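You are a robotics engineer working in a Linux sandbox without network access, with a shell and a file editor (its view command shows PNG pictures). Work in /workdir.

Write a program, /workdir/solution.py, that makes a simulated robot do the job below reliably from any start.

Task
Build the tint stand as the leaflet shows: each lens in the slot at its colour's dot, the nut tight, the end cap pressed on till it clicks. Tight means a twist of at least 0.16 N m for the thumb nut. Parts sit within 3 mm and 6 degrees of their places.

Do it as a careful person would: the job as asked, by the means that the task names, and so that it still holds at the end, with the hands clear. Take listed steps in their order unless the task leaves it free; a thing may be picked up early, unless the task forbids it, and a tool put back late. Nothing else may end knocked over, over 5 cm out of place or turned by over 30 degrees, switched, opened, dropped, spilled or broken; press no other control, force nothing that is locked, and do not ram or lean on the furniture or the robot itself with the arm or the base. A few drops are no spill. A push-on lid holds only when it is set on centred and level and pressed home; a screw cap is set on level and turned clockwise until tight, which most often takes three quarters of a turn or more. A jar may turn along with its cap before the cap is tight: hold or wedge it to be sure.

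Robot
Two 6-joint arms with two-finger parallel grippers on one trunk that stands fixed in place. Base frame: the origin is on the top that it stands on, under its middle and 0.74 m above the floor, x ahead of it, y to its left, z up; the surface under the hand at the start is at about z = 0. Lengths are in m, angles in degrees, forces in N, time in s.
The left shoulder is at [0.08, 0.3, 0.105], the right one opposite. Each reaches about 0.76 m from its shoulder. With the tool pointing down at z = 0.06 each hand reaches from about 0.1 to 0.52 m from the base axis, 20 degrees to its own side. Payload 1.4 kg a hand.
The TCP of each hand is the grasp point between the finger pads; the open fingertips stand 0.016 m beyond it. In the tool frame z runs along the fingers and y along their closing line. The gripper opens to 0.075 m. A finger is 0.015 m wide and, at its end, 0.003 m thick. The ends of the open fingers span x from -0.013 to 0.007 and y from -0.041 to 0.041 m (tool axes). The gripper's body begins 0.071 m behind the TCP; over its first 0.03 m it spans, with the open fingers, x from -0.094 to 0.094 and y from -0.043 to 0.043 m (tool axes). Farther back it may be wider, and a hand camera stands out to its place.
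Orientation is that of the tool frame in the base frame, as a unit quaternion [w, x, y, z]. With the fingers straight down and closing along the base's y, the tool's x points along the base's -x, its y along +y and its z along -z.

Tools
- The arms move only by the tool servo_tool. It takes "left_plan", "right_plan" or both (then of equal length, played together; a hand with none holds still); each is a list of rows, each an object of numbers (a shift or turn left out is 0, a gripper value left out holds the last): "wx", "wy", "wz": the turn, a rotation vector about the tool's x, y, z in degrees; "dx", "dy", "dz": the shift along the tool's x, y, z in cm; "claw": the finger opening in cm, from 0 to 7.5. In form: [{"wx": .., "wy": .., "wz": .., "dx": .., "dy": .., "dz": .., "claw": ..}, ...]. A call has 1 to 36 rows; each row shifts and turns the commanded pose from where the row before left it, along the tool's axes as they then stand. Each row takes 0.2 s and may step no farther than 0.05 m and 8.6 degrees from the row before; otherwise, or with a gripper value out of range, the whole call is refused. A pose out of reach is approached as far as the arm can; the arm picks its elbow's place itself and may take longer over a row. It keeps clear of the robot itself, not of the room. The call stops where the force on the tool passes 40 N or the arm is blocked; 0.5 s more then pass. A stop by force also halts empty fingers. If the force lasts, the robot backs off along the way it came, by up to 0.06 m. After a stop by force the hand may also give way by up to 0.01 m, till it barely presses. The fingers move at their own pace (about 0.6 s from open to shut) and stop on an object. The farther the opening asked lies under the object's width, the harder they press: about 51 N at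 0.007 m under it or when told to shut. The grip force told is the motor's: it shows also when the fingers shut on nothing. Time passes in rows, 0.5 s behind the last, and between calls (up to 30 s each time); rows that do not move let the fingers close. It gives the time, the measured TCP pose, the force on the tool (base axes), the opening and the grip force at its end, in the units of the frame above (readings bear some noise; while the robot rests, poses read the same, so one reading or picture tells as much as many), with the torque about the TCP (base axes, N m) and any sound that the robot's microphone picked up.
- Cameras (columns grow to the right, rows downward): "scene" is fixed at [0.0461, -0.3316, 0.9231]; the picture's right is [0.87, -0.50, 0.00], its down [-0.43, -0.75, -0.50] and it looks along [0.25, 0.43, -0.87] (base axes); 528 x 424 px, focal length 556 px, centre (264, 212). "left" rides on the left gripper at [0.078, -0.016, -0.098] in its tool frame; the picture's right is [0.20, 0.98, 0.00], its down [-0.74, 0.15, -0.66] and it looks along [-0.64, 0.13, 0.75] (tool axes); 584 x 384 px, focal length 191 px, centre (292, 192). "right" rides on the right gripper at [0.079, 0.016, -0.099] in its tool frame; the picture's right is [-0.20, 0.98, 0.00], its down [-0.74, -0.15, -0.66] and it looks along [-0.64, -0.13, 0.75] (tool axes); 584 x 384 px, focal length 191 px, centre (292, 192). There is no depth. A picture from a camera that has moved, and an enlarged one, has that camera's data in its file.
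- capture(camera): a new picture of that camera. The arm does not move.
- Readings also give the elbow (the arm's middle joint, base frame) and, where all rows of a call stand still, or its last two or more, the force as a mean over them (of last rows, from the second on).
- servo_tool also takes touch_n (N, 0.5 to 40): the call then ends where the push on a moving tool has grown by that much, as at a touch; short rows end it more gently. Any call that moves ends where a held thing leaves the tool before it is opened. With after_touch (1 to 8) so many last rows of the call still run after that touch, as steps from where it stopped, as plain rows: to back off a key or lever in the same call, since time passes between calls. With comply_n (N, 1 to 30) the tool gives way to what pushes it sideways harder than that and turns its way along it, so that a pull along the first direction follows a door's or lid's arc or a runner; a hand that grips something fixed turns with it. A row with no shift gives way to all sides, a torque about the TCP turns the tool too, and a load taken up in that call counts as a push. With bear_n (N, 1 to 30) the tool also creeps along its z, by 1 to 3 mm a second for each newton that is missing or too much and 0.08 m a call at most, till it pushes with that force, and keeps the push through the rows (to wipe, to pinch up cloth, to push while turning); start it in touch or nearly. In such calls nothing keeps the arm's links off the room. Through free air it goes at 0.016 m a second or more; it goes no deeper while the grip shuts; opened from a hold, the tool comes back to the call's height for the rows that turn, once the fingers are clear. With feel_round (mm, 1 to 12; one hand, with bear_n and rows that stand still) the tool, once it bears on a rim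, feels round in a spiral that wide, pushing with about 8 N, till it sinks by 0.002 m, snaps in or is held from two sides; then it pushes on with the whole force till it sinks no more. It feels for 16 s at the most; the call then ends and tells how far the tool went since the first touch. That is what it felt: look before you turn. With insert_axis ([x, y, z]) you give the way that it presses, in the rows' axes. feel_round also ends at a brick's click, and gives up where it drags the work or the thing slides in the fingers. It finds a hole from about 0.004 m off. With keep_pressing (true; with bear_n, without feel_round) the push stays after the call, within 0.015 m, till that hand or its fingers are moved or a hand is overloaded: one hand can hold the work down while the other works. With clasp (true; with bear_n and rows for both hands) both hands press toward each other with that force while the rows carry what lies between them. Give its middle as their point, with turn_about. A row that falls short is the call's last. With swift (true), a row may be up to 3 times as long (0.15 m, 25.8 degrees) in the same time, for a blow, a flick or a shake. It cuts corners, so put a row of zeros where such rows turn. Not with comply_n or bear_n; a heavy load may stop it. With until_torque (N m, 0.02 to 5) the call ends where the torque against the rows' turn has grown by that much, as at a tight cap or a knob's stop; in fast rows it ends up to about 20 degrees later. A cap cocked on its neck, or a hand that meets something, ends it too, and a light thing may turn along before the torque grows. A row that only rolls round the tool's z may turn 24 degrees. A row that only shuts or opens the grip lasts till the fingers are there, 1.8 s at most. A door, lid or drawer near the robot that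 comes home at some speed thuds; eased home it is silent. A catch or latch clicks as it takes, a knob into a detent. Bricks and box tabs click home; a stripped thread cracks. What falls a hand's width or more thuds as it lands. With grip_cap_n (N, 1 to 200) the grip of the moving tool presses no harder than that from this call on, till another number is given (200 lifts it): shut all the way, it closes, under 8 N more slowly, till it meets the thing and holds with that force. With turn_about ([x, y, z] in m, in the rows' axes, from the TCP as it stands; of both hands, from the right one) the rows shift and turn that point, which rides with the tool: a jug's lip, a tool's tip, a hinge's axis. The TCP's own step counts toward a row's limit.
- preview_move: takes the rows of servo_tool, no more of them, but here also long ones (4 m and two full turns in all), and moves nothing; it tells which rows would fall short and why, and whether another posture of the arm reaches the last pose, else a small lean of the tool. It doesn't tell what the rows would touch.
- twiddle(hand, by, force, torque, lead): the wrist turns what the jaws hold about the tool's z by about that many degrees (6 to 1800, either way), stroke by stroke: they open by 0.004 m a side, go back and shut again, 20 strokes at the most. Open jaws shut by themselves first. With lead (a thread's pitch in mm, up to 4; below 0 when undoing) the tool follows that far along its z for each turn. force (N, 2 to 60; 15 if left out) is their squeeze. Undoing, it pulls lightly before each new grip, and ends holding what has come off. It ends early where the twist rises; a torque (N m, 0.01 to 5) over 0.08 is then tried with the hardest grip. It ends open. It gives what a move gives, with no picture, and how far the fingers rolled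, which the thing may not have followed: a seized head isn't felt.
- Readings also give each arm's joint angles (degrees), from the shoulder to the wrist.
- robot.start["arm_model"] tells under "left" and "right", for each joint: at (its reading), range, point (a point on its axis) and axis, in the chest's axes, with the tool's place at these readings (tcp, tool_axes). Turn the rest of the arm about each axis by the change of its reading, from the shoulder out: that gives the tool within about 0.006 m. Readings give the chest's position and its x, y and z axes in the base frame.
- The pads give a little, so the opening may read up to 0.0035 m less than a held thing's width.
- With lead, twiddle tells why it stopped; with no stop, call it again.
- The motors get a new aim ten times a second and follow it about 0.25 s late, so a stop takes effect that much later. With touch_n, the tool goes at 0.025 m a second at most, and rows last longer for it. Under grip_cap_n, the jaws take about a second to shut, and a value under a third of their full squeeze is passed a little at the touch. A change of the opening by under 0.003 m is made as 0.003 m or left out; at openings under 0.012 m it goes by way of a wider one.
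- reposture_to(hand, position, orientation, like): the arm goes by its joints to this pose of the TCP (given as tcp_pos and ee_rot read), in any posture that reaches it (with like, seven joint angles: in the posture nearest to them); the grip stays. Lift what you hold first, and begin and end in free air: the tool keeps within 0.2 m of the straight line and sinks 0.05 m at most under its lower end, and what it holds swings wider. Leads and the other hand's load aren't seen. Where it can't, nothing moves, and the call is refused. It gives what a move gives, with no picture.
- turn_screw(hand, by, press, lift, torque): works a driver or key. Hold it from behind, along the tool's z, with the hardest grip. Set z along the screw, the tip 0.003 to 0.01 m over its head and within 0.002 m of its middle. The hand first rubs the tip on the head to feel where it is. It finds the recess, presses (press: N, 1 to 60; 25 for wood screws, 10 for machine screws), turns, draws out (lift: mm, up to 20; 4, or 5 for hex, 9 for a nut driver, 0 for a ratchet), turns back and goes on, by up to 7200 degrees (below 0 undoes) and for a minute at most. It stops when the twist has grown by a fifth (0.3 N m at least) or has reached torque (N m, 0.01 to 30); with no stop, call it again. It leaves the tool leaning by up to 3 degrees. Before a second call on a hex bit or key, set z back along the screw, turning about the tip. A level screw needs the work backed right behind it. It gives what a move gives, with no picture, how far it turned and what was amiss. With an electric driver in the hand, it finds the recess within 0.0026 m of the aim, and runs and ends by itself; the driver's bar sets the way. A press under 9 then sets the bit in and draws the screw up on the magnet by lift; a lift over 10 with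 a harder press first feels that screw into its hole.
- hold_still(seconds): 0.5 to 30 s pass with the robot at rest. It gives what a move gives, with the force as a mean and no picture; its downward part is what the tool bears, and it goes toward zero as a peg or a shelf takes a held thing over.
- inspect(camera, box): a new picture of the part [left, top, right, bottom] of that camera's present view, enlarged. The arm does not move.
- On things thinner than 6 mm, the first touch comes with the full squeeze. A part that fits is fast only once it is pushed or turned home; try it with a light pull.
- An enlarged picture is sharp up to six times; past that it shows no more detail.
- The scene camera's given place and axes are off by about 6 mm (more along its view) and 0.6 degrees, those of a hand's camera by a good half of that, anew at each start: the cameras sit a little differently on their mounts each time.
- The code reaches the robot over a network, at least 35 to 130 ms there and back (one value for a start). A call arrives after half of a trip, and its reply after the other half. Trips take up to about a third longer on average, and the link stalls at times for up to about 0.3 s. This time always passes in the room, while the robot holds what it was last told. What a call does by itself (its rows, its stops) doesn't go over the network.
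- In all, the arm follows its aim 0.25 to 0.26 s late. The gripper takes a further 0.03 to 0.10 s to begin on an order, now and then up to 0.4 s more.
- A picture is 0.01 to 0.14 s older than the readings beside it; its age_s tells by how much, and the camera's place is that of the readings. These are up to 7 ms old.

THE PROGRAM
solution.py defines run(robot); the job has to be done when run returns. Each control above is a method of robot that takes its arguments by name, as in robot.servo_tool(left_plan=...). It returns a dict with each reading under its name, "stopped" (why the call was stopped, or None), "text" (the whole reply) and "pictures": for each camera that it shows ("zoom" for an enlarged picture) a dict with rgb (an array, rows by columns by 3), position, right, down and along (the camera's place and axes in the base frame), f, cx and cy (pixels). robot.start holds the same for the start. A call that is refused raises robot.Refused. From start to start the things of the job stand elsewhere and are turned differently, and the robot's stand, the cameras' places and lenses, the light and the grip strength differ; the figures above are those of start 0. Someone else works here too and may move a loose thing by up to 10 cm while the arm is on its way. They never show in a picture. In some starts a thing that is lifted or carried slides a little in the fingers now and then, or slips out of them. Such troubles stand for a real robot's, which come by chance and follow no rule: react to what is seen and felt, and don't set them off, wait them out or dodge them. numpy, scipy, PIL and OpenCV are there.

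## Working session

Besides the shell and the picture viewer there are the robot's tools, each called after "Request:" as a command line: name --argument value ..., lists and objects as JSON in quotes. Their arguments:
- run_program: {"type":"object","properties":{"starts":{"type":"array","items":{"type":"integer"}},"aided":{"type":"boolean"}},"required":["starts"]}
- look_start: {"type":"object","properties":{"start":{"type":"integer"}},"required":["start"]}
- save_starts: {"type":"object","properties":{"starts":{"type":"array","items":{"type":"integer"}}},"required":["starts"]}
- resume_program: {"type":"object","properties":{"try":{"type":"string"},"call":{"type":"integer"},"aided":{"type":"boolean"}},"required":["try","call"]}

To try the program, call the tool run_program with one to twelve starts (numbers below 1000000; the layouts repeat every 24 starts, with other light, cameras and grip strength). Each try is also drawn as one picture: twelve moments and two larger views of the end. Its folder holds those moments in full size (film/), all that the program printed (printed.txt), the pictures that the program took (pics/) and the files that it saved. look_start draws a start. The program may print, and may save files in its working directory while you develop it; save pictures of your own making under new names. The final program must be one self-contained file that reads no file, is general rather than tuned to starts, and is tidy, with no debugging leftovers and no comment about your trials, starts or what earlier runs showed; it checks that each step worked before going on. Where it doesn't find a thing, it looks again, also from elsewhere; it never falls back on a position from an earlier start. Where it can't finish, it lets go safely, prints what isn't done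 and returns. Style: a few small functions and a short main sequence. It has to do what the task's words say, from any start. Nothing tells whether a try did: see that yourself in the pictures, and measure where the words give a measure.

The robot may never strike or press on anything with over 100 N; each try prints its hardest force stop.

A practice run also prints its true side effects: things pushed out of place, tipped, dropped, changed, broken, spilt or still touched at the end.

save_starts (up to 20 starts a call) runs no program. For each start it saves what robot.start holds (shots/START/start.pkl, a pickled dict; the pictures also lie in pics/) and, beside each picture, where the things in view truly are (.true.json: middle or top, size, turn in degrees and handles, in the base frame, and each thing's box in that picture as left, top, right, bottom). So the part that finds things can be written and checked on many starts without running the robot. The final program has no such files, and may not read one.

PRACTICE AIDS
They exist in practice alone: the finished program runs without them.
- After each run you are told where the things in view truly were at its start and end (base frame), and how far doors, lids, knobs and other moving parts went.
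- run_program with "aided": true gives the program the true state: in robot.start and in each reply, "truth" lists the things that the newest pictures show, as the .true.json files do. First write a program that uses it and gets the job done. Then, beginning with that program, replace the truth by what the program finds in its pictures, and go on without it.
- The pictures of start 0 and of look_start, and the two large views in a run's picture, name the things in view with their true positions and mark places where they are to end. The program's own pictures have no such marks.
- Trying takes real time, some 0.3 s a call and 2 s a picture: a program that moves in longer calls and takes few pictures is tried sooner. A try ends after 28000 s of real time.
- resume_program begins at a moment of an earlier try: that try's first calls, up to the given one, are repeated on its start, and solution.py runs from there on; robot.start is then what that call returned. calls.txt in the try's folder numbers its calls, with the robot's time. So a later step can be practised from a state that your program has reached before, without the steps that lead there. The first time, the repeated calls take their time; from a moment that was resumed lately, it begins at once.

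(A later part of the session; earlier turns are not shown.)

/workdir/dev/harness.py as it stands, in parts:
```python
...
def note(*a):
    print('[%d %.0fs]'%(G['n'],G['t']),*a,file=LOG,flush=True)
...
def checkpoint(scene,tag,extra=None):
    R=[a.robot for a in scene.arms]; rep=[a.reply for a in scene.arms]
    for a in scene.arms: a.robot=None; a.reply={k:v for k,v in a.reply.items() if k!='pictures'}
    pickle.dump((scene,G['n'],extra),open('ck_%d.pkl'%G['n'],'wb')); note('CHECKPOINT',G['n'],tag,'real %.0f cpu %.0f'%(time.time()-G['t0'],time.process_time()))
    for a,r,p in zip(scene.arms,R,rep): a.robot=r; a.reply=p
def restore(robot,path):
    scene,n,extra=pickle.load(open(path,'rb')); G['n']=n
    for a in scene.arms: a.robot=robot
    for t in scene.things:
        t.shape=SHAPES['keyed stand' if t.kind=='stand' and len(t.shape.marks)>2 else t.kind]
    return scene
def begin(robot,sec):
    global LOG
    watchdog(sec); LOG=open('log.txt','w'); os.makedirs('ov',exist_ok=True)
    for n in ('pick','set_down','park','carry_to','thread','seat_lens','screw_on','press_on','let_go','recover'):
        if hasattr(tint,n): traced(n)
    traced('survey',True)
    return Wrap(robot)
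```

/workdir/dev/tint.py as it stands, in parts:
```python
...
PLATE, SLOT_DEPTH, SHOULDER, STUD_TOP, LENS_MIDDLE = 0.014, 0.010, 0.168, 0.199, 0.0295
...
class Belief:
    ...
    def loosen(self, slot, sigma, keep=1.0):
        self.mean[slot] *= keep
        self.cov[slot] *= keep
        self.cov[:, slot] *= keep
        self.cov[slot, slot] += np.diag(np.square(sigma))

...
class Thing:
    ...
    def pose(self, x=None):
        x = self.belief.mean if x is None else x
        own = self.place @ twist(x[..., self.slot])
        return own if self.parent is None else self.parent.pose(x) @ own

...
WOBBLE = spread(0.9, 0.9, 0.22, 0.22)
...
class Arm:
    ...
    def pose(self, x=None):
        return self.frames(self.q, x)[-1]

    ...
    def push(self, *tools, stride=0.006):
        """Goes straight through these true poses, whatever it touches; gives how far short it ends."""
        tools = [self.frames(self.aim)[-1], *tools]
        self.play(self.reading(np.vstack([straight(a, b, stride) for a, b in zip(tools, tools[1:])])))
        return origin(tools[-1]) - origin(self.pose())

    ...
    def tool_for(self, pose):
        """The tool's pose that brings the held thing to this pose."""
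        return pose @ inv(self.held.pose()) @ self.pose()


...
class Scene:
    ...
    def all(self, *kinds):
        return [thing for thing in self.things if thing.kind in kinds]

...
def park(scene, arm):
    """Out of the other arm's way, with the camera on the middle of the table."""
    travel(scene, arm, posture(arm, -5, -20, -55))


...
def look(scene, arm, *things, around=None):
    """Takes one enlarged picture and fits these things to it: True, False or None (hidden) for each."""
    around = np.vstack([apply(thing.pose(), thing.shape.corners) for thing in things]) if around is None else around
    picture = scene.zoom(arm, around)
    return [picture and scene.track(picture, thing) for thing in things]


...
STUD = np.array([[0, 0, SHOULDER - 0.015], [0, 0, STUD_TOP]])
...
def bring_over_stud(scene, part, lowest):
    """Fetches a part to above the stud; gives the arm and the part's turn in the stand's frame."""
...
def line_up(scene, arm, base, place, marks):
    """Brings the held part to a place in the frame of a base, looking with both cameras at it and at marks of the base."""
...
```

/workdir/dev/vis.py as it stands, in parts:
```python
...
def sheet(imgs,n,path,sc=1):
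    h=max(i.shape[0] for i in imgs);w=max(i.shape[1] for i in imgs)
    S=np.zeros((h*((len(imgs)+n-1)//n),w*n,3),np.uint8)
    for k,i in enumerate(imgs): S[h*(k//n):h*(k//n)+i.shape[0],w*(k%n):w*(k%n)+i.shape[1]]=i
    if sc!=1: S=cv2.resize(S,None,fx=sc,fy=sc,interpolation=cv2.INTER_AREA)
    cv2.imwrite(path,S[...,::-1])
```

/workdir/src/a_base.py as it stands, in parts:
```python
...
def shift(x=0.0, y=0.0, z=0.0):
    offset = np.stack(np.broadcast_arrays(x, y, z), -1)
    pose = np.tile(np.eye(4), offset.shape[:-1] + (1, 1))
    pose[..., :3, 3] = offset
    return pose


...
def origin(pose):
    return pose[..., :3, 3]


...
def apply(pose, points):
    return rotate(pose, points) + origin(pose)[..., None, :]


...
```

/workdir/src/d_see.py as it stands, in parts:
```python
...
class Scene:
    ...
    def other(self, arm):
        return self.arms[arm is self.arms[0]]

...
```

```bash
cd /workdir && cut -c1-170 runs/044_start11/log.txt
```

```text
[357 0s] park left
[358 635s] park right
[359 639s] pick right nut
[362 644s]   fit right nut 0.85 moved [-0.2 -0.  -0.  -0.   0.  -0. ] 
[366 650s]   fit right nut 0.81 moved [-0.  0. -0. -0.  0. -0.] 
[370 656s]   fit right nut 0.91 moved [ 0.8  0.1  1.3  0.1 -0.   0. ] 
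[372 662s]   fit right stand 0.71 moved [ 0.   0.1  0.  -0.   0.   0. ] err [ 3.8 -3.3 -0.1] dyaw 0 tilt 0 z [0.0, 0.199]
[372 662s]   fit right nut 0.82 moved [ 0.1 -0.1 -0.  -0.1  0.1  0. ] 
[373 662s]   fit left stand 0.74 moved [ 0.1 -0.1  0.   0.   0.   0. ] err [ 3.7 -3.4 -0.1] dyaw 0 tilt 0 z [0.0, 0.199]
[373 662s]   fit left nut 0.81 moved [ 2.3  0.1 -2.1 -0.5 -0.1 -0. ] 
[373 662s] line up [ 1.   2.2  3.6 -0.3  0.2  0. ]
[375 664s]   fit right stand 0.62 moved [-0.   0.1 -0.  -0.   0.  -0. ] err [ 3.7 -3.6 -0.1] dyaw 0 tilt 0 z [0.0, 0.199]
[375 664s]   fit right stand 0.9 moved [ 0.6  0.   0.  -0.   0.   0.1] err [ 3.7 -4.3 -0.1] dyaw 0 tilt 0 z [0.0, 0.199]
[375 664s]   fit right nut 0.84 moved [-0.   0.   0.   0.1  0.  -0. ] 
[376 664s]   fit left stand 0.66 moved [ 0.3 -0.3  0.   0.   0.   0. ] err [ 3.6 -4.6 -0.1] dyaw 0 tilt 0 z [0.0, 0.199]
[376 664s]   fit left stand 0.74 moved [ 0.9 -0.4  0.   0.   0.   0.1] err [ 3.5 -5.2 -0.1] dyaw 0 tilt 0 z [0.0, 0.199]
[376 664s]   fit left stand 0.72 moved [ 4.8 -1.5  0.   0.   0.   0.3] err [ 3.4 -9.3 -0.1] dyaw 1 tilt 0 z [0.0, 0.199]
[376 664s]   fit left nut 0.78 moved [ 0.   0.3 -0.5 -0.3 -0.1 -0. ] 
[376 664s] line up [ 1.3  2.3 -1.5 -0.3  0.1 -0. ]
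[381 674s] down [0.    0.    0.203] [-0.5392  0.5145 -5.1056] [-1.1, -1.1, 11.1]
[383 676s]   fit right stand 0.84 moved [-0.8  0.3 -0.   0.  -0.  -0.3] err [ 4.3 -5.1 -0.1] dyaw 0 tilt 0 z [0.0, 0.199]
[383 676s]   fit right nut 0.87 moved [0.  0.  0.  0.2 0.  0. ] 
[384 676s]   fit left stand 0.58 moved [ 0.1 -0.1 -0.  -0.  -0.   0. ] err [ 4.3 -5.3 -0.1] dyaw 0 tilt 0 z [0.0, 0.199]
[384 676s]   fit left stand 0.77 moved [ 0.6 -0.3  0.  -0.   0.   0. ] err [ 4.2 -5.8 -0.1] dyaw 0 tilt 0 z [0.0, 0.199]
[384 676s]   fit left stand 0.79 moved [ 3.  -1.   0.  -0.   0.   0.3] err [ 4.  -8.3 -0.1] dyaw 0 tilt 0 z [0.0, 0.199]
[384 676s]   fit left nut 0.8 moved [ 0.2  0.  -0.3 -0.2 -0.1  0. ] 
[384 676s] line up [ 1.1 -0.4 -0.5 -0.  -0.   0.2]
[389 687s] down [-0.0002  0.0001  0.203 ] [ 0.3333  1.2636 -5.5468] [-0.8, 0.9, 10.3]
[391 689s]   fit right stand 0.39 moved [-1.4  0.  -0.   0.   0.  -0. ] err [ 4.3 -5.1 -0.1] dyaw 0 tilt 0 z [0.0, 0.199]
[391 689s]   fit right stand 0.83 moved [-2.3 -0.6 -0.   0.  -0.   0.1] err [ 3.5 -4.4 -0.1] dyaw 0 tilt 0 z [0.0, 0.199]
[391 689s]   fit right nut 0.84 moved [-0.   0.   0.   0.2  0.  -0. ] 
[392 689s]   fit left stand 0.6 moved [-0.3  0.7 -0.   0.   0.   0. ] err [ 4.2 -3.9 -0.1] dyaw 0 tilt 0 z [0.0, 0.199]
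[392 689s]   fit left stand 0.75 moved [ 0.   0.5 -0.  -0.  -0.   0.1] err [ 4.  -4.3 -0.1] dyaw 0 tilt 0 z [0.0, 0.199]
[392 689s]   fit left stand 0.73 moved [ 2.4  0.2  0.  -0.   0.   0.3] err [ 4.3 -6.7 -0.1] dyaw 1 tilt 0 z [0.0, 0.199]
[392 689s]   fit left nut 0.75 moved [ 0.1 -0.  -0.2 -0.2 -0.   0.1] 
[392 689s] line up [-0.2 -1.2  1.8  0.5 -0.4 -0. ]
[397 699s] down [0.0002 0.0003 0.203 ] [ 2.0395  0.8456 -5.411 ] [0.5, -2.1, 13.9]
[399 701s]   fit right stand 0.83 moved [-0.7  0.4 -0.   0.  -0.   1.1] err [ 4.2 -3.7 -0.1] dyaw 1 tilt 0 z [0.0, 0.199]
[399 701s]   fit right nut 0.83 moved [-0.   0.  -0.   0.2  0.1 -0. ] 
[400 701s]   fit left stand 0.72 moved [ 0.1 -0.1 -0.  -0.  -0.   0.4] err [ 4.1 -3.9 -0.1] dyaw 2 tilt 0 z [0.0, 0.199]
[400 701s]   fit left nut 0.76 moved [ 0.3  0.  -0.5 -0.3 -0.1  0.1] 
[400 701s] line up [ 0.4  2.1 -0.7  0.3 -0.3 -1.2]
[402 706s] down [0.0003 0.0005 0.203 ] [ 1.1248  1.1645 -5.5934] [-1.5, 0.1, 11.0]
[404 708s]   fit right stand 0.89 moved [ 0.3 -0.2  0.  -0.   0.   0.1] err [ 3.9 -4.4 -0.1] dyaw 2 tilt 0 z [0.0, 0.199]
[404 708s]   fit right nut 0.85 moved [-0.   0.   0.   0.2  0.1 -0. ] 
[405 708s]   fit left stand 0.73 moved [ 0.1 -0.1 -0.  -0.  -0.   0.4] err [ 3.9 -4.5 -0.1] dyaw 2 tilt 0 z [0.0, 0.199]
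[405 708s]   fit left nut 0.74 moved [-0.1  0.1 -0.3 -0.4 -0.1 -0.2] 
[405 708s] line up [-0.4  0.7  0.6  0.1 -0.4 -1.2]
[409 716s] down [0.0001 0.0004 0.203 ] [ 0.3629  0.281  -5.8752] [-1.2, -0.9, 11.0]
[411 718s]   fit right stand 0.89 moved [-0.3  0.2 -0.   0.  -0.   0.5] err [ 4.1 -4.2 -0.1] dyaw 3 tilt 0 z [0.0, 0.199]
[411 718s]   fit right nut 0.82 moved [-0.   0.   0.   0.3  0.1 -0.1] 
[412 718s]   fit left stand 0.69 moved [ 0.1 -0.  -0.  -0.  -0.   0. ] err [ 4.1 -4.3 -0.1] dyaw 3 tilt 0 z [0.0, 0.199]
[412 718s]   fit left stand 0.75 moved [ 0.6 -0.3  0.  -0.   0.  -0.1] err [ 4.  -4.9 -0.1] dyaw 3 tilt 0 z [0.0, 0.199]
[412 718s]   fit left stand 0.76 moved [ 3.  -1.1  0.  -0.   0.   1.2] err [ 3.9 -7.4 -0.1] dyaw 4 tilt 0 z [0.0, 0.199]
[412 718s]   fit left nut 0.77 moved [ 0.1  0.1 -0.3 -0.3 -0.  -0.1] 
[412 718s] line up [ 1.6  0.4 -0.2  0.2 -0.3 -0.4]
[415 726s] down [ 0.0007 -0.0006  0.203 ] [ 1.4947  1.1623 -5.4314] [-0.3, -1.5, 11.0]
[417 728s]   fit right stand 0.59 moved [-0.1 -0.1  0.  -0.   0.   0. ] err [ 4.  -4.3 -0.1] dyaw 3 tilt 0 z [0.0, 0.199]
[417 728s]   fit right stand 0.85 moved [-0.8  0.3 -0.   0.  -0.   0.7] err [ 4.2 -3.5 -0.1] dyaw 4 tilt 0 z [0.0, 0.199]
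[417 728s]   fit right nut 0.8 moved [-0.  -0.   0.   0.3  0.  -0.1] 
[418 728s]   fit left stand 0.76 moved [ 0.1 -0.2 -0.  -0.  -0.   0.1] err [ 4.1 -3.6 -0.1] dyaw 4 tilt 0 z [0.0, 0.199]
[418 728s]   fit left nut 0.74 moved [ 0.6 -0.  -0.7 -0.3 -0.1 -0.2] 
[418 728s] line up [-0.7 -0.2  0.8  0.1 -0.4 -0.8]
[422 736s] down [-0.0002  0.      0.203 ] [ 2.6067  1.2646 -5.2495] [0.2, -2.1, 11.3]
[424 738s]   fit right stand 0.84 moved [-0.3  0.2 -0.   0.  -0.  -0.6] err [ 4.1 -3.4 -0.1] dyaw 3 tilt 0 z [0.0, 0.199]
[424 738s]   fit right nut 0.84 moved [-0.   0.   0.   0.2  0.  -0.1] 
[425 738s]   fit left stand 0.71 moved [ 0. -0. -0. -0. -0. -0.] err [ 4.1 -3.5 -0.1] dyaw 3 tilt 0 z [0.0, 0.199]
[425 738s]   fit left nut 0.77 moved [-0.   0.1 -0.1 -0.2 -0.1 -0.2] 
[425 738s] line up [-0.8  2.2  0.9  0.3  0.2  0. ]
[430 748s] down [0.0003 0.0009 0.203 ] [ 0.1562  1.2399 -5.5324] [-1.0, -2.5, 12.1]
[432 750s]   fit right stand 0.87 moved [ 0.3 -0.2  0.  -0.   0.  -0.2] err [ 3.1 -3.8 -0.1] dyaw 3 tilt 0 z [0.0, 0.199]
[432 750s]   fit right nut 0.82 moved [-0.1  0.   0.   0.2  0.1 -0.1] 
[433 750s]   fit left stand 0.68 moved [ 0.  -0.  -0.  -0.  -0.  -0.1] err [ 3.  -3.8 -0.1] dyaw 3 tilt 0 z [0.0, 0.199]
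[433 750s]   fit left stand 0.8 moved [ 0.6 -0.3  0.  -0.   0.  -0.1] err [ 3.  -4.4 -0.1] dyaw 3 tilt 0 z [0.0, 0.199]
[433 750s]   fit left nut 0.75 moved [ 0.4  0.1 -0.6 -0.1 -0.1 -0.1] 
[433 750s] line up [ 2.9  1.2 -1.2 -0.  -0.1  0.2]
[438 760s] down [ 0.0002 -0.0001  0.203 ] [ 1.1116  0.2279 -4.9003] [-0.7, -1.1, 11.2]
[440 762s]   fit right stand 0.55 moved [-1.3 -0.1  0.  -0.   0.  -0.2] err [ 3.3 -4.4 -0.1] dyaw 3 tilt 0 z [0.0, 0.199]
[440 762s]   fit right stand 0.92 moved [-2.1  0.4 -0.   0.   0.   0.2] err [ 3.6 -3.5 -0.1] dyaw 3 tilt 0 z [0.0, 0.199]
[440 762s]   fit right nut 0.82 moved [-0.   0.1  0.1  0.1  0.  -0.1] 
[441 762s]   fit left stand 0.62 moved [ 0.4  0.1  0.  -0.  -0.  -0.1] err [ 3.7 -4.  -0.1] dyaw 3 tilt 0 z [0.0, 0.199]
[441 762s]   fit left stand 0.71 moved [ 0.6 -0.   0.  -0.   0.  -0.1] err [ 3.7 -4.2 -0.1] dyaw 3 tilt 0 z [0.0, 0.199]
[441 762s]   fit left stand 0.74 moved [ 2.2 -0.4  0.  -0.  -0.   1.6] err [ 3.8 -5.8 -0.1] dyaw 4 tilt 0 z [0.0, 0.199]
[441 762s]   fit left nut 0.78 moved [ 0.5 -0.  -0.7 -0.3 -0.1 -0.1] 
[441 762s] line up [ 3.1  0.1 -0.2 -0.  -0.3 -0.1]
[445 771s] down [ 0.0018 -0.0019  0.203 ] [ 0.5135  1.6949 -5.059 ] [-0.6, -1.2, 10.3]
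```

```bash
cd /workdir/runs/044_start11; python3 -c "
import sys; sys.path.insert(0,'/workdir/dev')
import vis,glob,cv2
f=sorted(glob.glob('ov/040[45]*jpg')+glob.glob('ov/042[45]*jpg')); print(f)
vis.sheet([cv2.imread(x)[...,::-1] for x in f],2,'/tmp/s.png',1.3)"
```

```text
['ov/0404_032_stand.jpg', 'ov/0404_033_nut.jpg', 'ov/0405_034_stand.jpg', 'ov/0405_035_nut.jpg', 'ov/0424_047_stand.jpg', 'ov/0424_048_nut.jpg', 'ov/0425_049_stand.jpg', 'ov/0425_050_nut.jpg']
```

View /tmp/s.png

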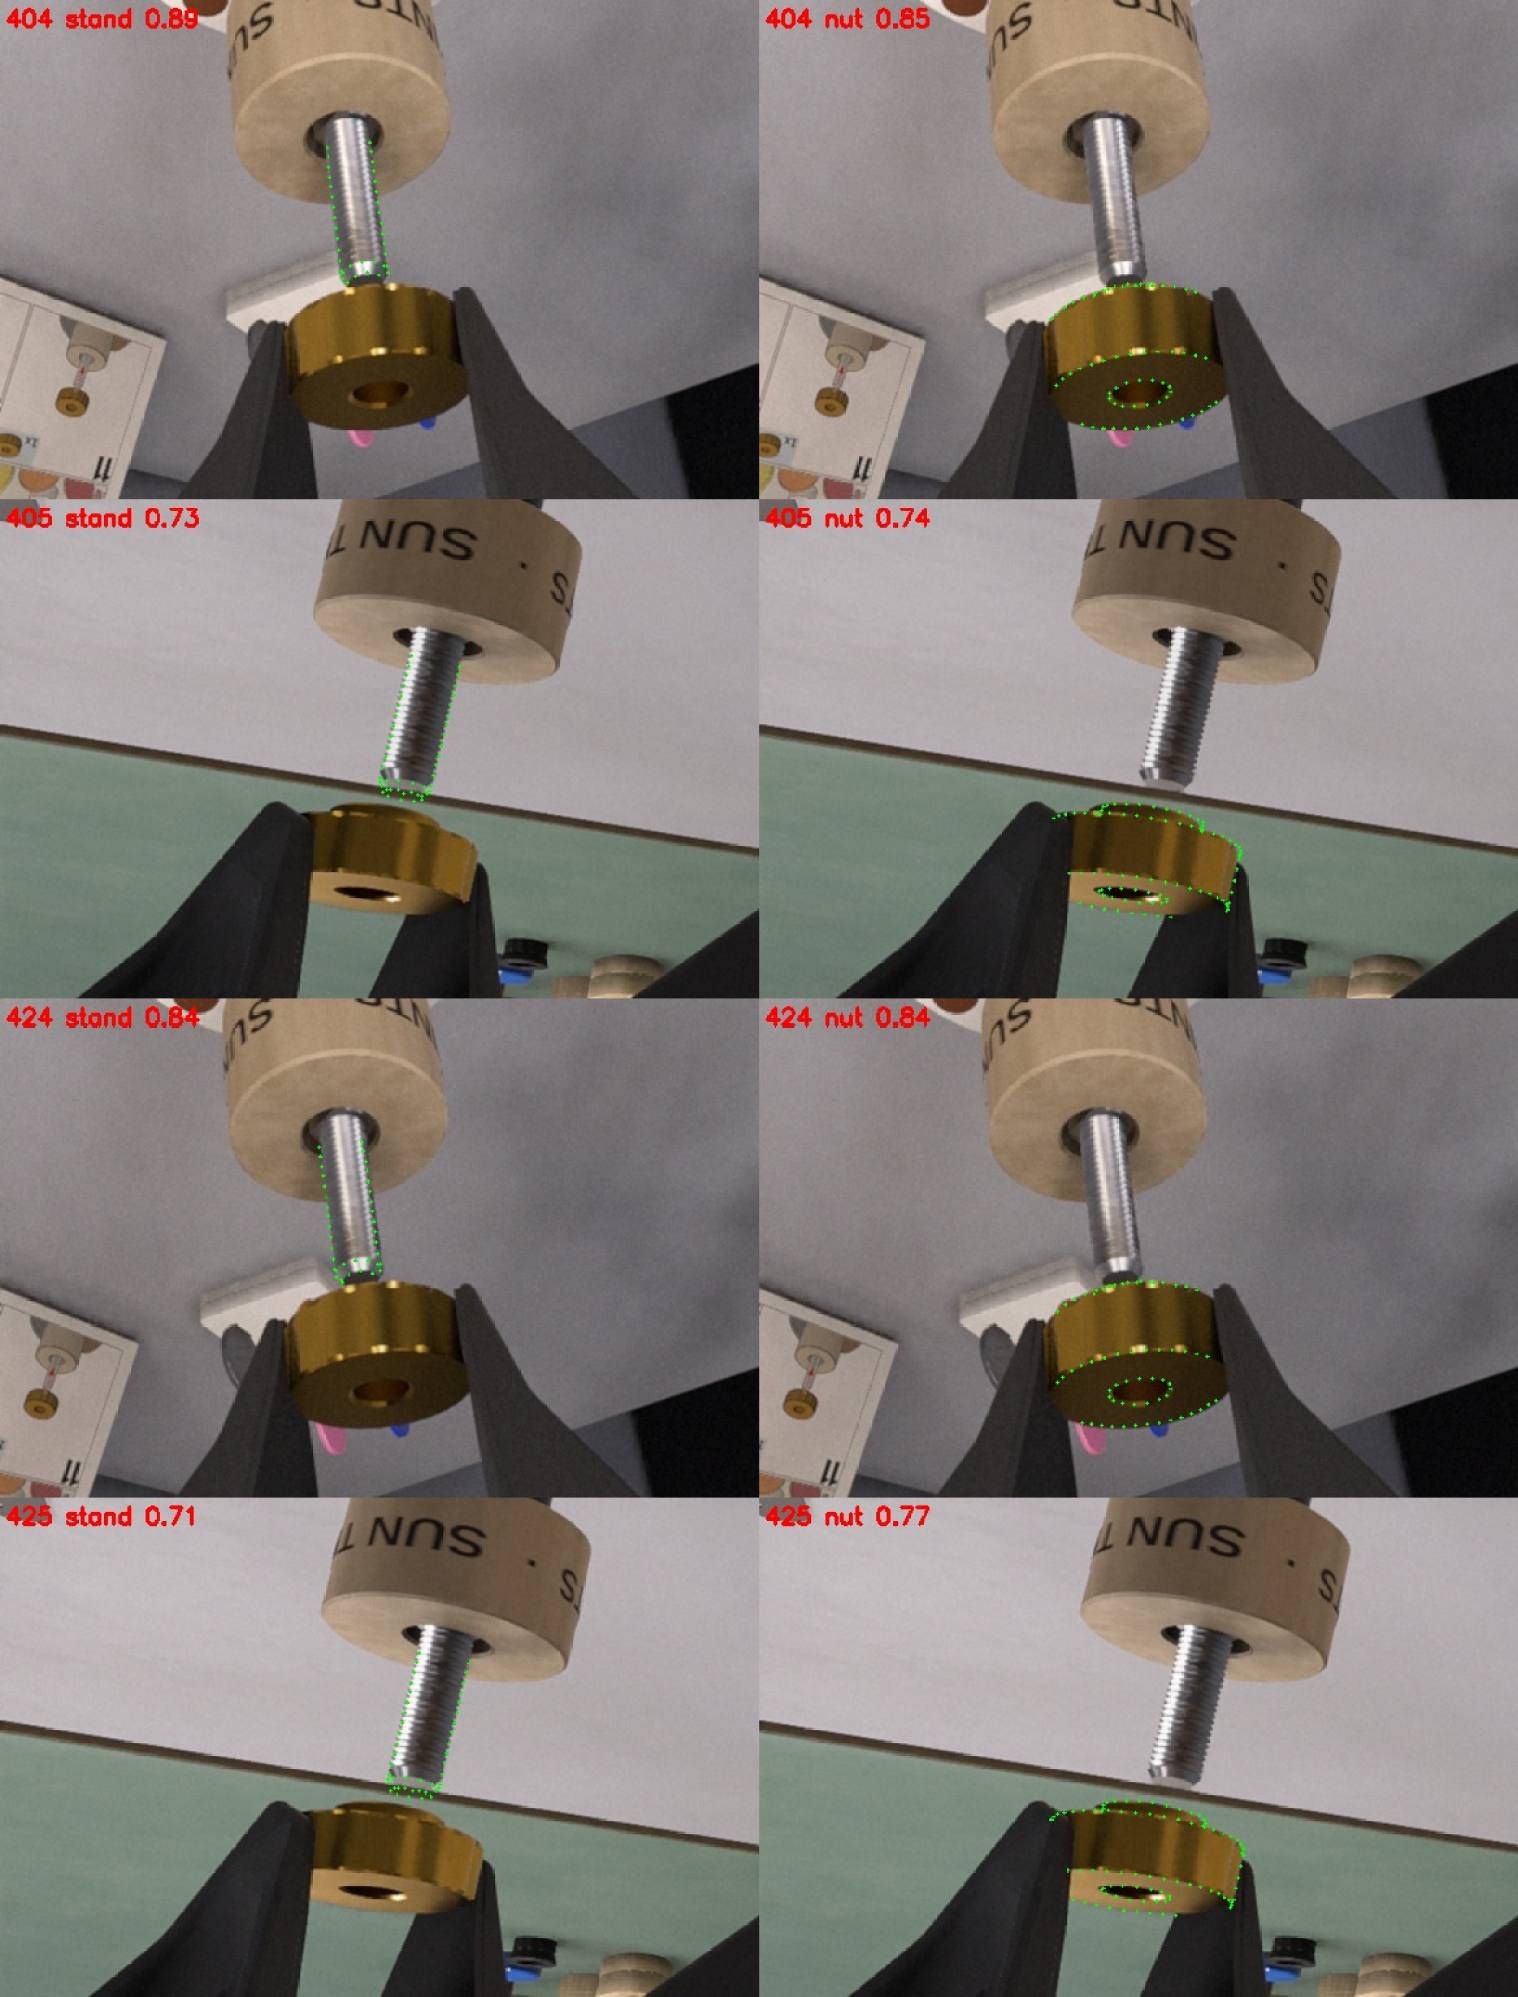

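```bash
cd /workdir && grep -h 'down\|line up' runs/03[45]_start11/log.txt | cut -c1-150 | head -20; cat > solution.py <<'E'
import sys; sys.path.insert(0,'/workdir/dev')
from harness import *
def run(robot):
    robot=begin(robot,1500); G['raw']=1
    scene=restore(robot,'/workdir/runs/033_start11/ck_357.pkl')
    for a in scene.arms: tint.park(scene,a)
    nut=scene.all('nut')[0]; stand=scene.stand
    arm,turned=bring_over_stud(scene,nut,.17); checkpoint(scene,'over',turned)
    place=shift(z=STUD_TOP+.004)@turned
    def peek(t):
        scene.belief.loosen(arm.wobble,2*WOBBLE)
        note(t,'before',origin(inv(stand.pose())@nut.pose())*1000)
        around=np.r_[apply(stand.pose(),STUD),apply(nut.pose(),nut.shape.corners)]
        for eye in (arm,scene.other(arm)):
            look(scene,eye,stand,nut,around=around); note(t,eye.name,origin(inv(stand.pose())@nut.pose())*1000)
    for k in range(3):
        line_up(scene,arm,stand,place,STUD); peek('hover')
        short=arm.push(arm.tool_for(stand.pose()@place),arm.tool_for(stand.pose()@shift(z=-.004)@place),stride=.004); note('short',short*1000); peek('touch')
        short=arm.push(arm.tool_for(stand.pose()@shift(z=-.01)@place),stride=.004); note('short',short*1000); peek('down')
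        if short[2]>-.0016: break
        arm.push(arm.tool_for(stand.pose()@place))
E
```

```text
(no output)
```

Request:
resume_program --try "033_start11" --call 357

```text
start 11: the program ran to its end; ended at 717 s after 65 calls; force stops 0; side effects: ts nut is still touched; picture: runs/045_start11/film.png
truly, at the start (base frame, m): spindle base middle [0.198, -0.064, 0.1], turned 13.0 degrees; foot collar middle [0.562, -0.278, 0.007], turned 144.0 degrees; sample lens middle [0.447, -0.359, 0.031], turned -90.0 degrees; sample lens middle [0.422, 0.254, 0.031], turned -103.0 degrees; sample lens middle [0.399, -0.301, 0.031], turned -90.0 degrees; sample lens middle [0.482, 0.299, 0.031], turned -103.0 degrees; sample lens middle [0.447, -0.243, 0.031], turned -90.0 degrees; sample lens middle [0.449, 0.367, 0.031], turned -103.0 degrees; sample lens middle [0.399, -0.359, 0.031], turned -90.0 degrees; sample lens middle [0.496, 0.356, 0.031], turned -103.0 degrees; large tier middle [0.216, 0.155, 0.015], turned -27.0 degrees; sample lens middle [0.399, -0.243, 0.031], turned -90.0 degrees; sample lens middle [0.436, 0.31, 0.031], turned -103.0 degrees; sample lens middle [0.469, 0.243, 0.031], turned -103.0 degrees; sample lens middle [0.447, -0.301, 0.031], turned -90.0 degrees; small tier middle [0.23, -0.33, 0.015], turned -124.0 degrees
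truly, at the end (base frame, m): spindle base middle [0.223, 0.005, 0.1], turned 13.0 degrees; sample lens middle [0.447, -0.359, 0.031], turned -90.0 degrees; sample lens middle [0.422, 0.254, 0.031], turned -103.0 degrees; sample lens middle [0.399, -0.301, 0.031], turned -90.0 degrees; sample lens middle [0.482, 0.299, 0.031], turned -103.0 degrees; sample lens middle [0.447, -0.243, 0.031], turned -90.0 degrees; sample lens middle [0.399, -0.359, 0.031], turned -90.0 degrees; sample lens middle [0.496, 0.356, 0.031], turned -103.0 degrees; large tier middle [0.224, 0.005, 0.043], turned 14.0 degrees; sample lens middle [0.399, -0.243, 0.031], turned -90.0 degrees; sample lens middle [0.469, 0.243, 0.031], turned -103.0 degrees; sample lens middle [0.447, -0.301, 0.031], turned -90.0 degrees; small tier middle [0.223, 0.005, 0.101], turned 9.0 degrees; tier spacer middle [0.224, 0.005, 0.13], turned -142.0 degrees; name drum middle [0.224, 0.005, 0.157], turned -16.0 degrees; thumb nut middle [0.223, 0.005, 0.21], turned 35.0 degrees
```

```bash
cd /workdir/runs/045_start11; grep -v '  fit' log.txt | cut -c1-150; python3 -c "
import sys; sys.path.insert(0,'/workdir/dev')
import vis,glob,cv2,pickle
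from tint import *
f=sorted(glob.glob('ov/*nut.pkl')); seen={}
for x in f: seen[x[3:7]]=x
f=list(seen.values())[7:16]; print(f)
ims=[]
for x in f:
    d=pickle.load(open(x,'rb')); ims.append(cv2.putText(d['rgb'].copy(),x[3:7],(4,20),0,.6,(255,0,0),2))
vis.sheet(ims,3,'/tmp/s.png',1)"
```

```text
[357 0s] park left
[358 635s] park right
[359 639s] pick right nut
[371 663s] CHECKPOINT 371 over real 21 cpu 1
[373 663s] line up [-1.9  0.3  5.5 -0.8  0.6  0.1]
[379 670s] line up [ 0.4  0.9  0.4  0.1  0.3 -0.1]
[383 678s] hover before [  0.4777  -0.7352 203.5837]
[384 678s] hover right [  0.6025   0.5364 203.9789]
[385 678s] hover left [  0.3368   0.1109 203.4722]
[386 681s] short [-0.5949 -0.0067 -0.4953]
[386 681s] touch before [  0.1485   0.5264 199.483 ]
[387 681s] touch right [ -0.7167   1.2009 199.5003]
[388 681s] touch left [  0.2828  -0.415  199.1093]
[389 683s] short [-0.1993 -0.5145 -3.6164]
[389 683s] down before [ -0.5887   0.393  196.6592]
[390 683s] down right [ -1.1365   1.3886 196.7052]
[391 683s] down left [ -0.3435   0.1282 196.3213]
[394 686s] line up [ 1.2  0.3  0.9  0.3 -0.4  0. ]
[398 693s] hover before [ -0.2469   0.4006 203.8814]
[399 693s] hover right [ -0.176    1.3163 203.1885]
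[400 693s] hover left [  0.3151   0.6645 203.7597]
[401 696s] short [0.8332 1.38   0.3624]
[401 696s] touch before [  1.2299  -1.1502 198.62  ]
[402 696s] touch right [  1.0481  -0.11   198.6271]
[403 696s] touch left [  1.5644  -0.9688 198.5262]
[404 699s] short [ 0.8642  1.4564 -4.4466]
[404 699s] down before [  1.1364  -1.0389 197.4797]
[405 699s] down right [  1.1911  -0.4051 197.4904]
[406 699s] down left [  1.5732  -0.9469 198.2752]
[409 702s] line up [ 0.4  0.6 -1.6 -0.1  0.3 -0.1]
[413 709s] hover before [  0.4038   0.8728 202.9785]
[414 709s] hover right [ -1.4544   0.9184 203.7122]
[415 709s] hover left [ -1.7357   0.3415 203.1982]
[416 712s] short [ 1.2395  0.8367 -0.3647]
[416 712s] touch before [  0.5014  -1.4211 199.3608]
[417 712s] touch right [  0.727   -0.9131 199.3616]
[418 712s] touch left [  1.6388  -2.421  198.6163]
[419 714s] short [ 1.5145  2.1846 -4.4323]
[419 714s] down before [  1.6319  -1.9622 197.4547]
[420 714s] down right [  1.204   -1.5221 197.4708]
[421 714s] down left [  1.8049  -2.4204 198.3201]
['ov/0384_015_nut.pkl', 'ov/0385_017_nut.pkl', 'ov/0387_019_nut.pkl', 'ov/0388_021_nut.pkl', 'ov/0390_023_nut.pkl', 'ov/0391_025_nut.pkl', 'ov/0393_027_nut.pkl', 'ov/0394_029_nut.pkl', 'ov/0399_031_nut.pkl']
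```

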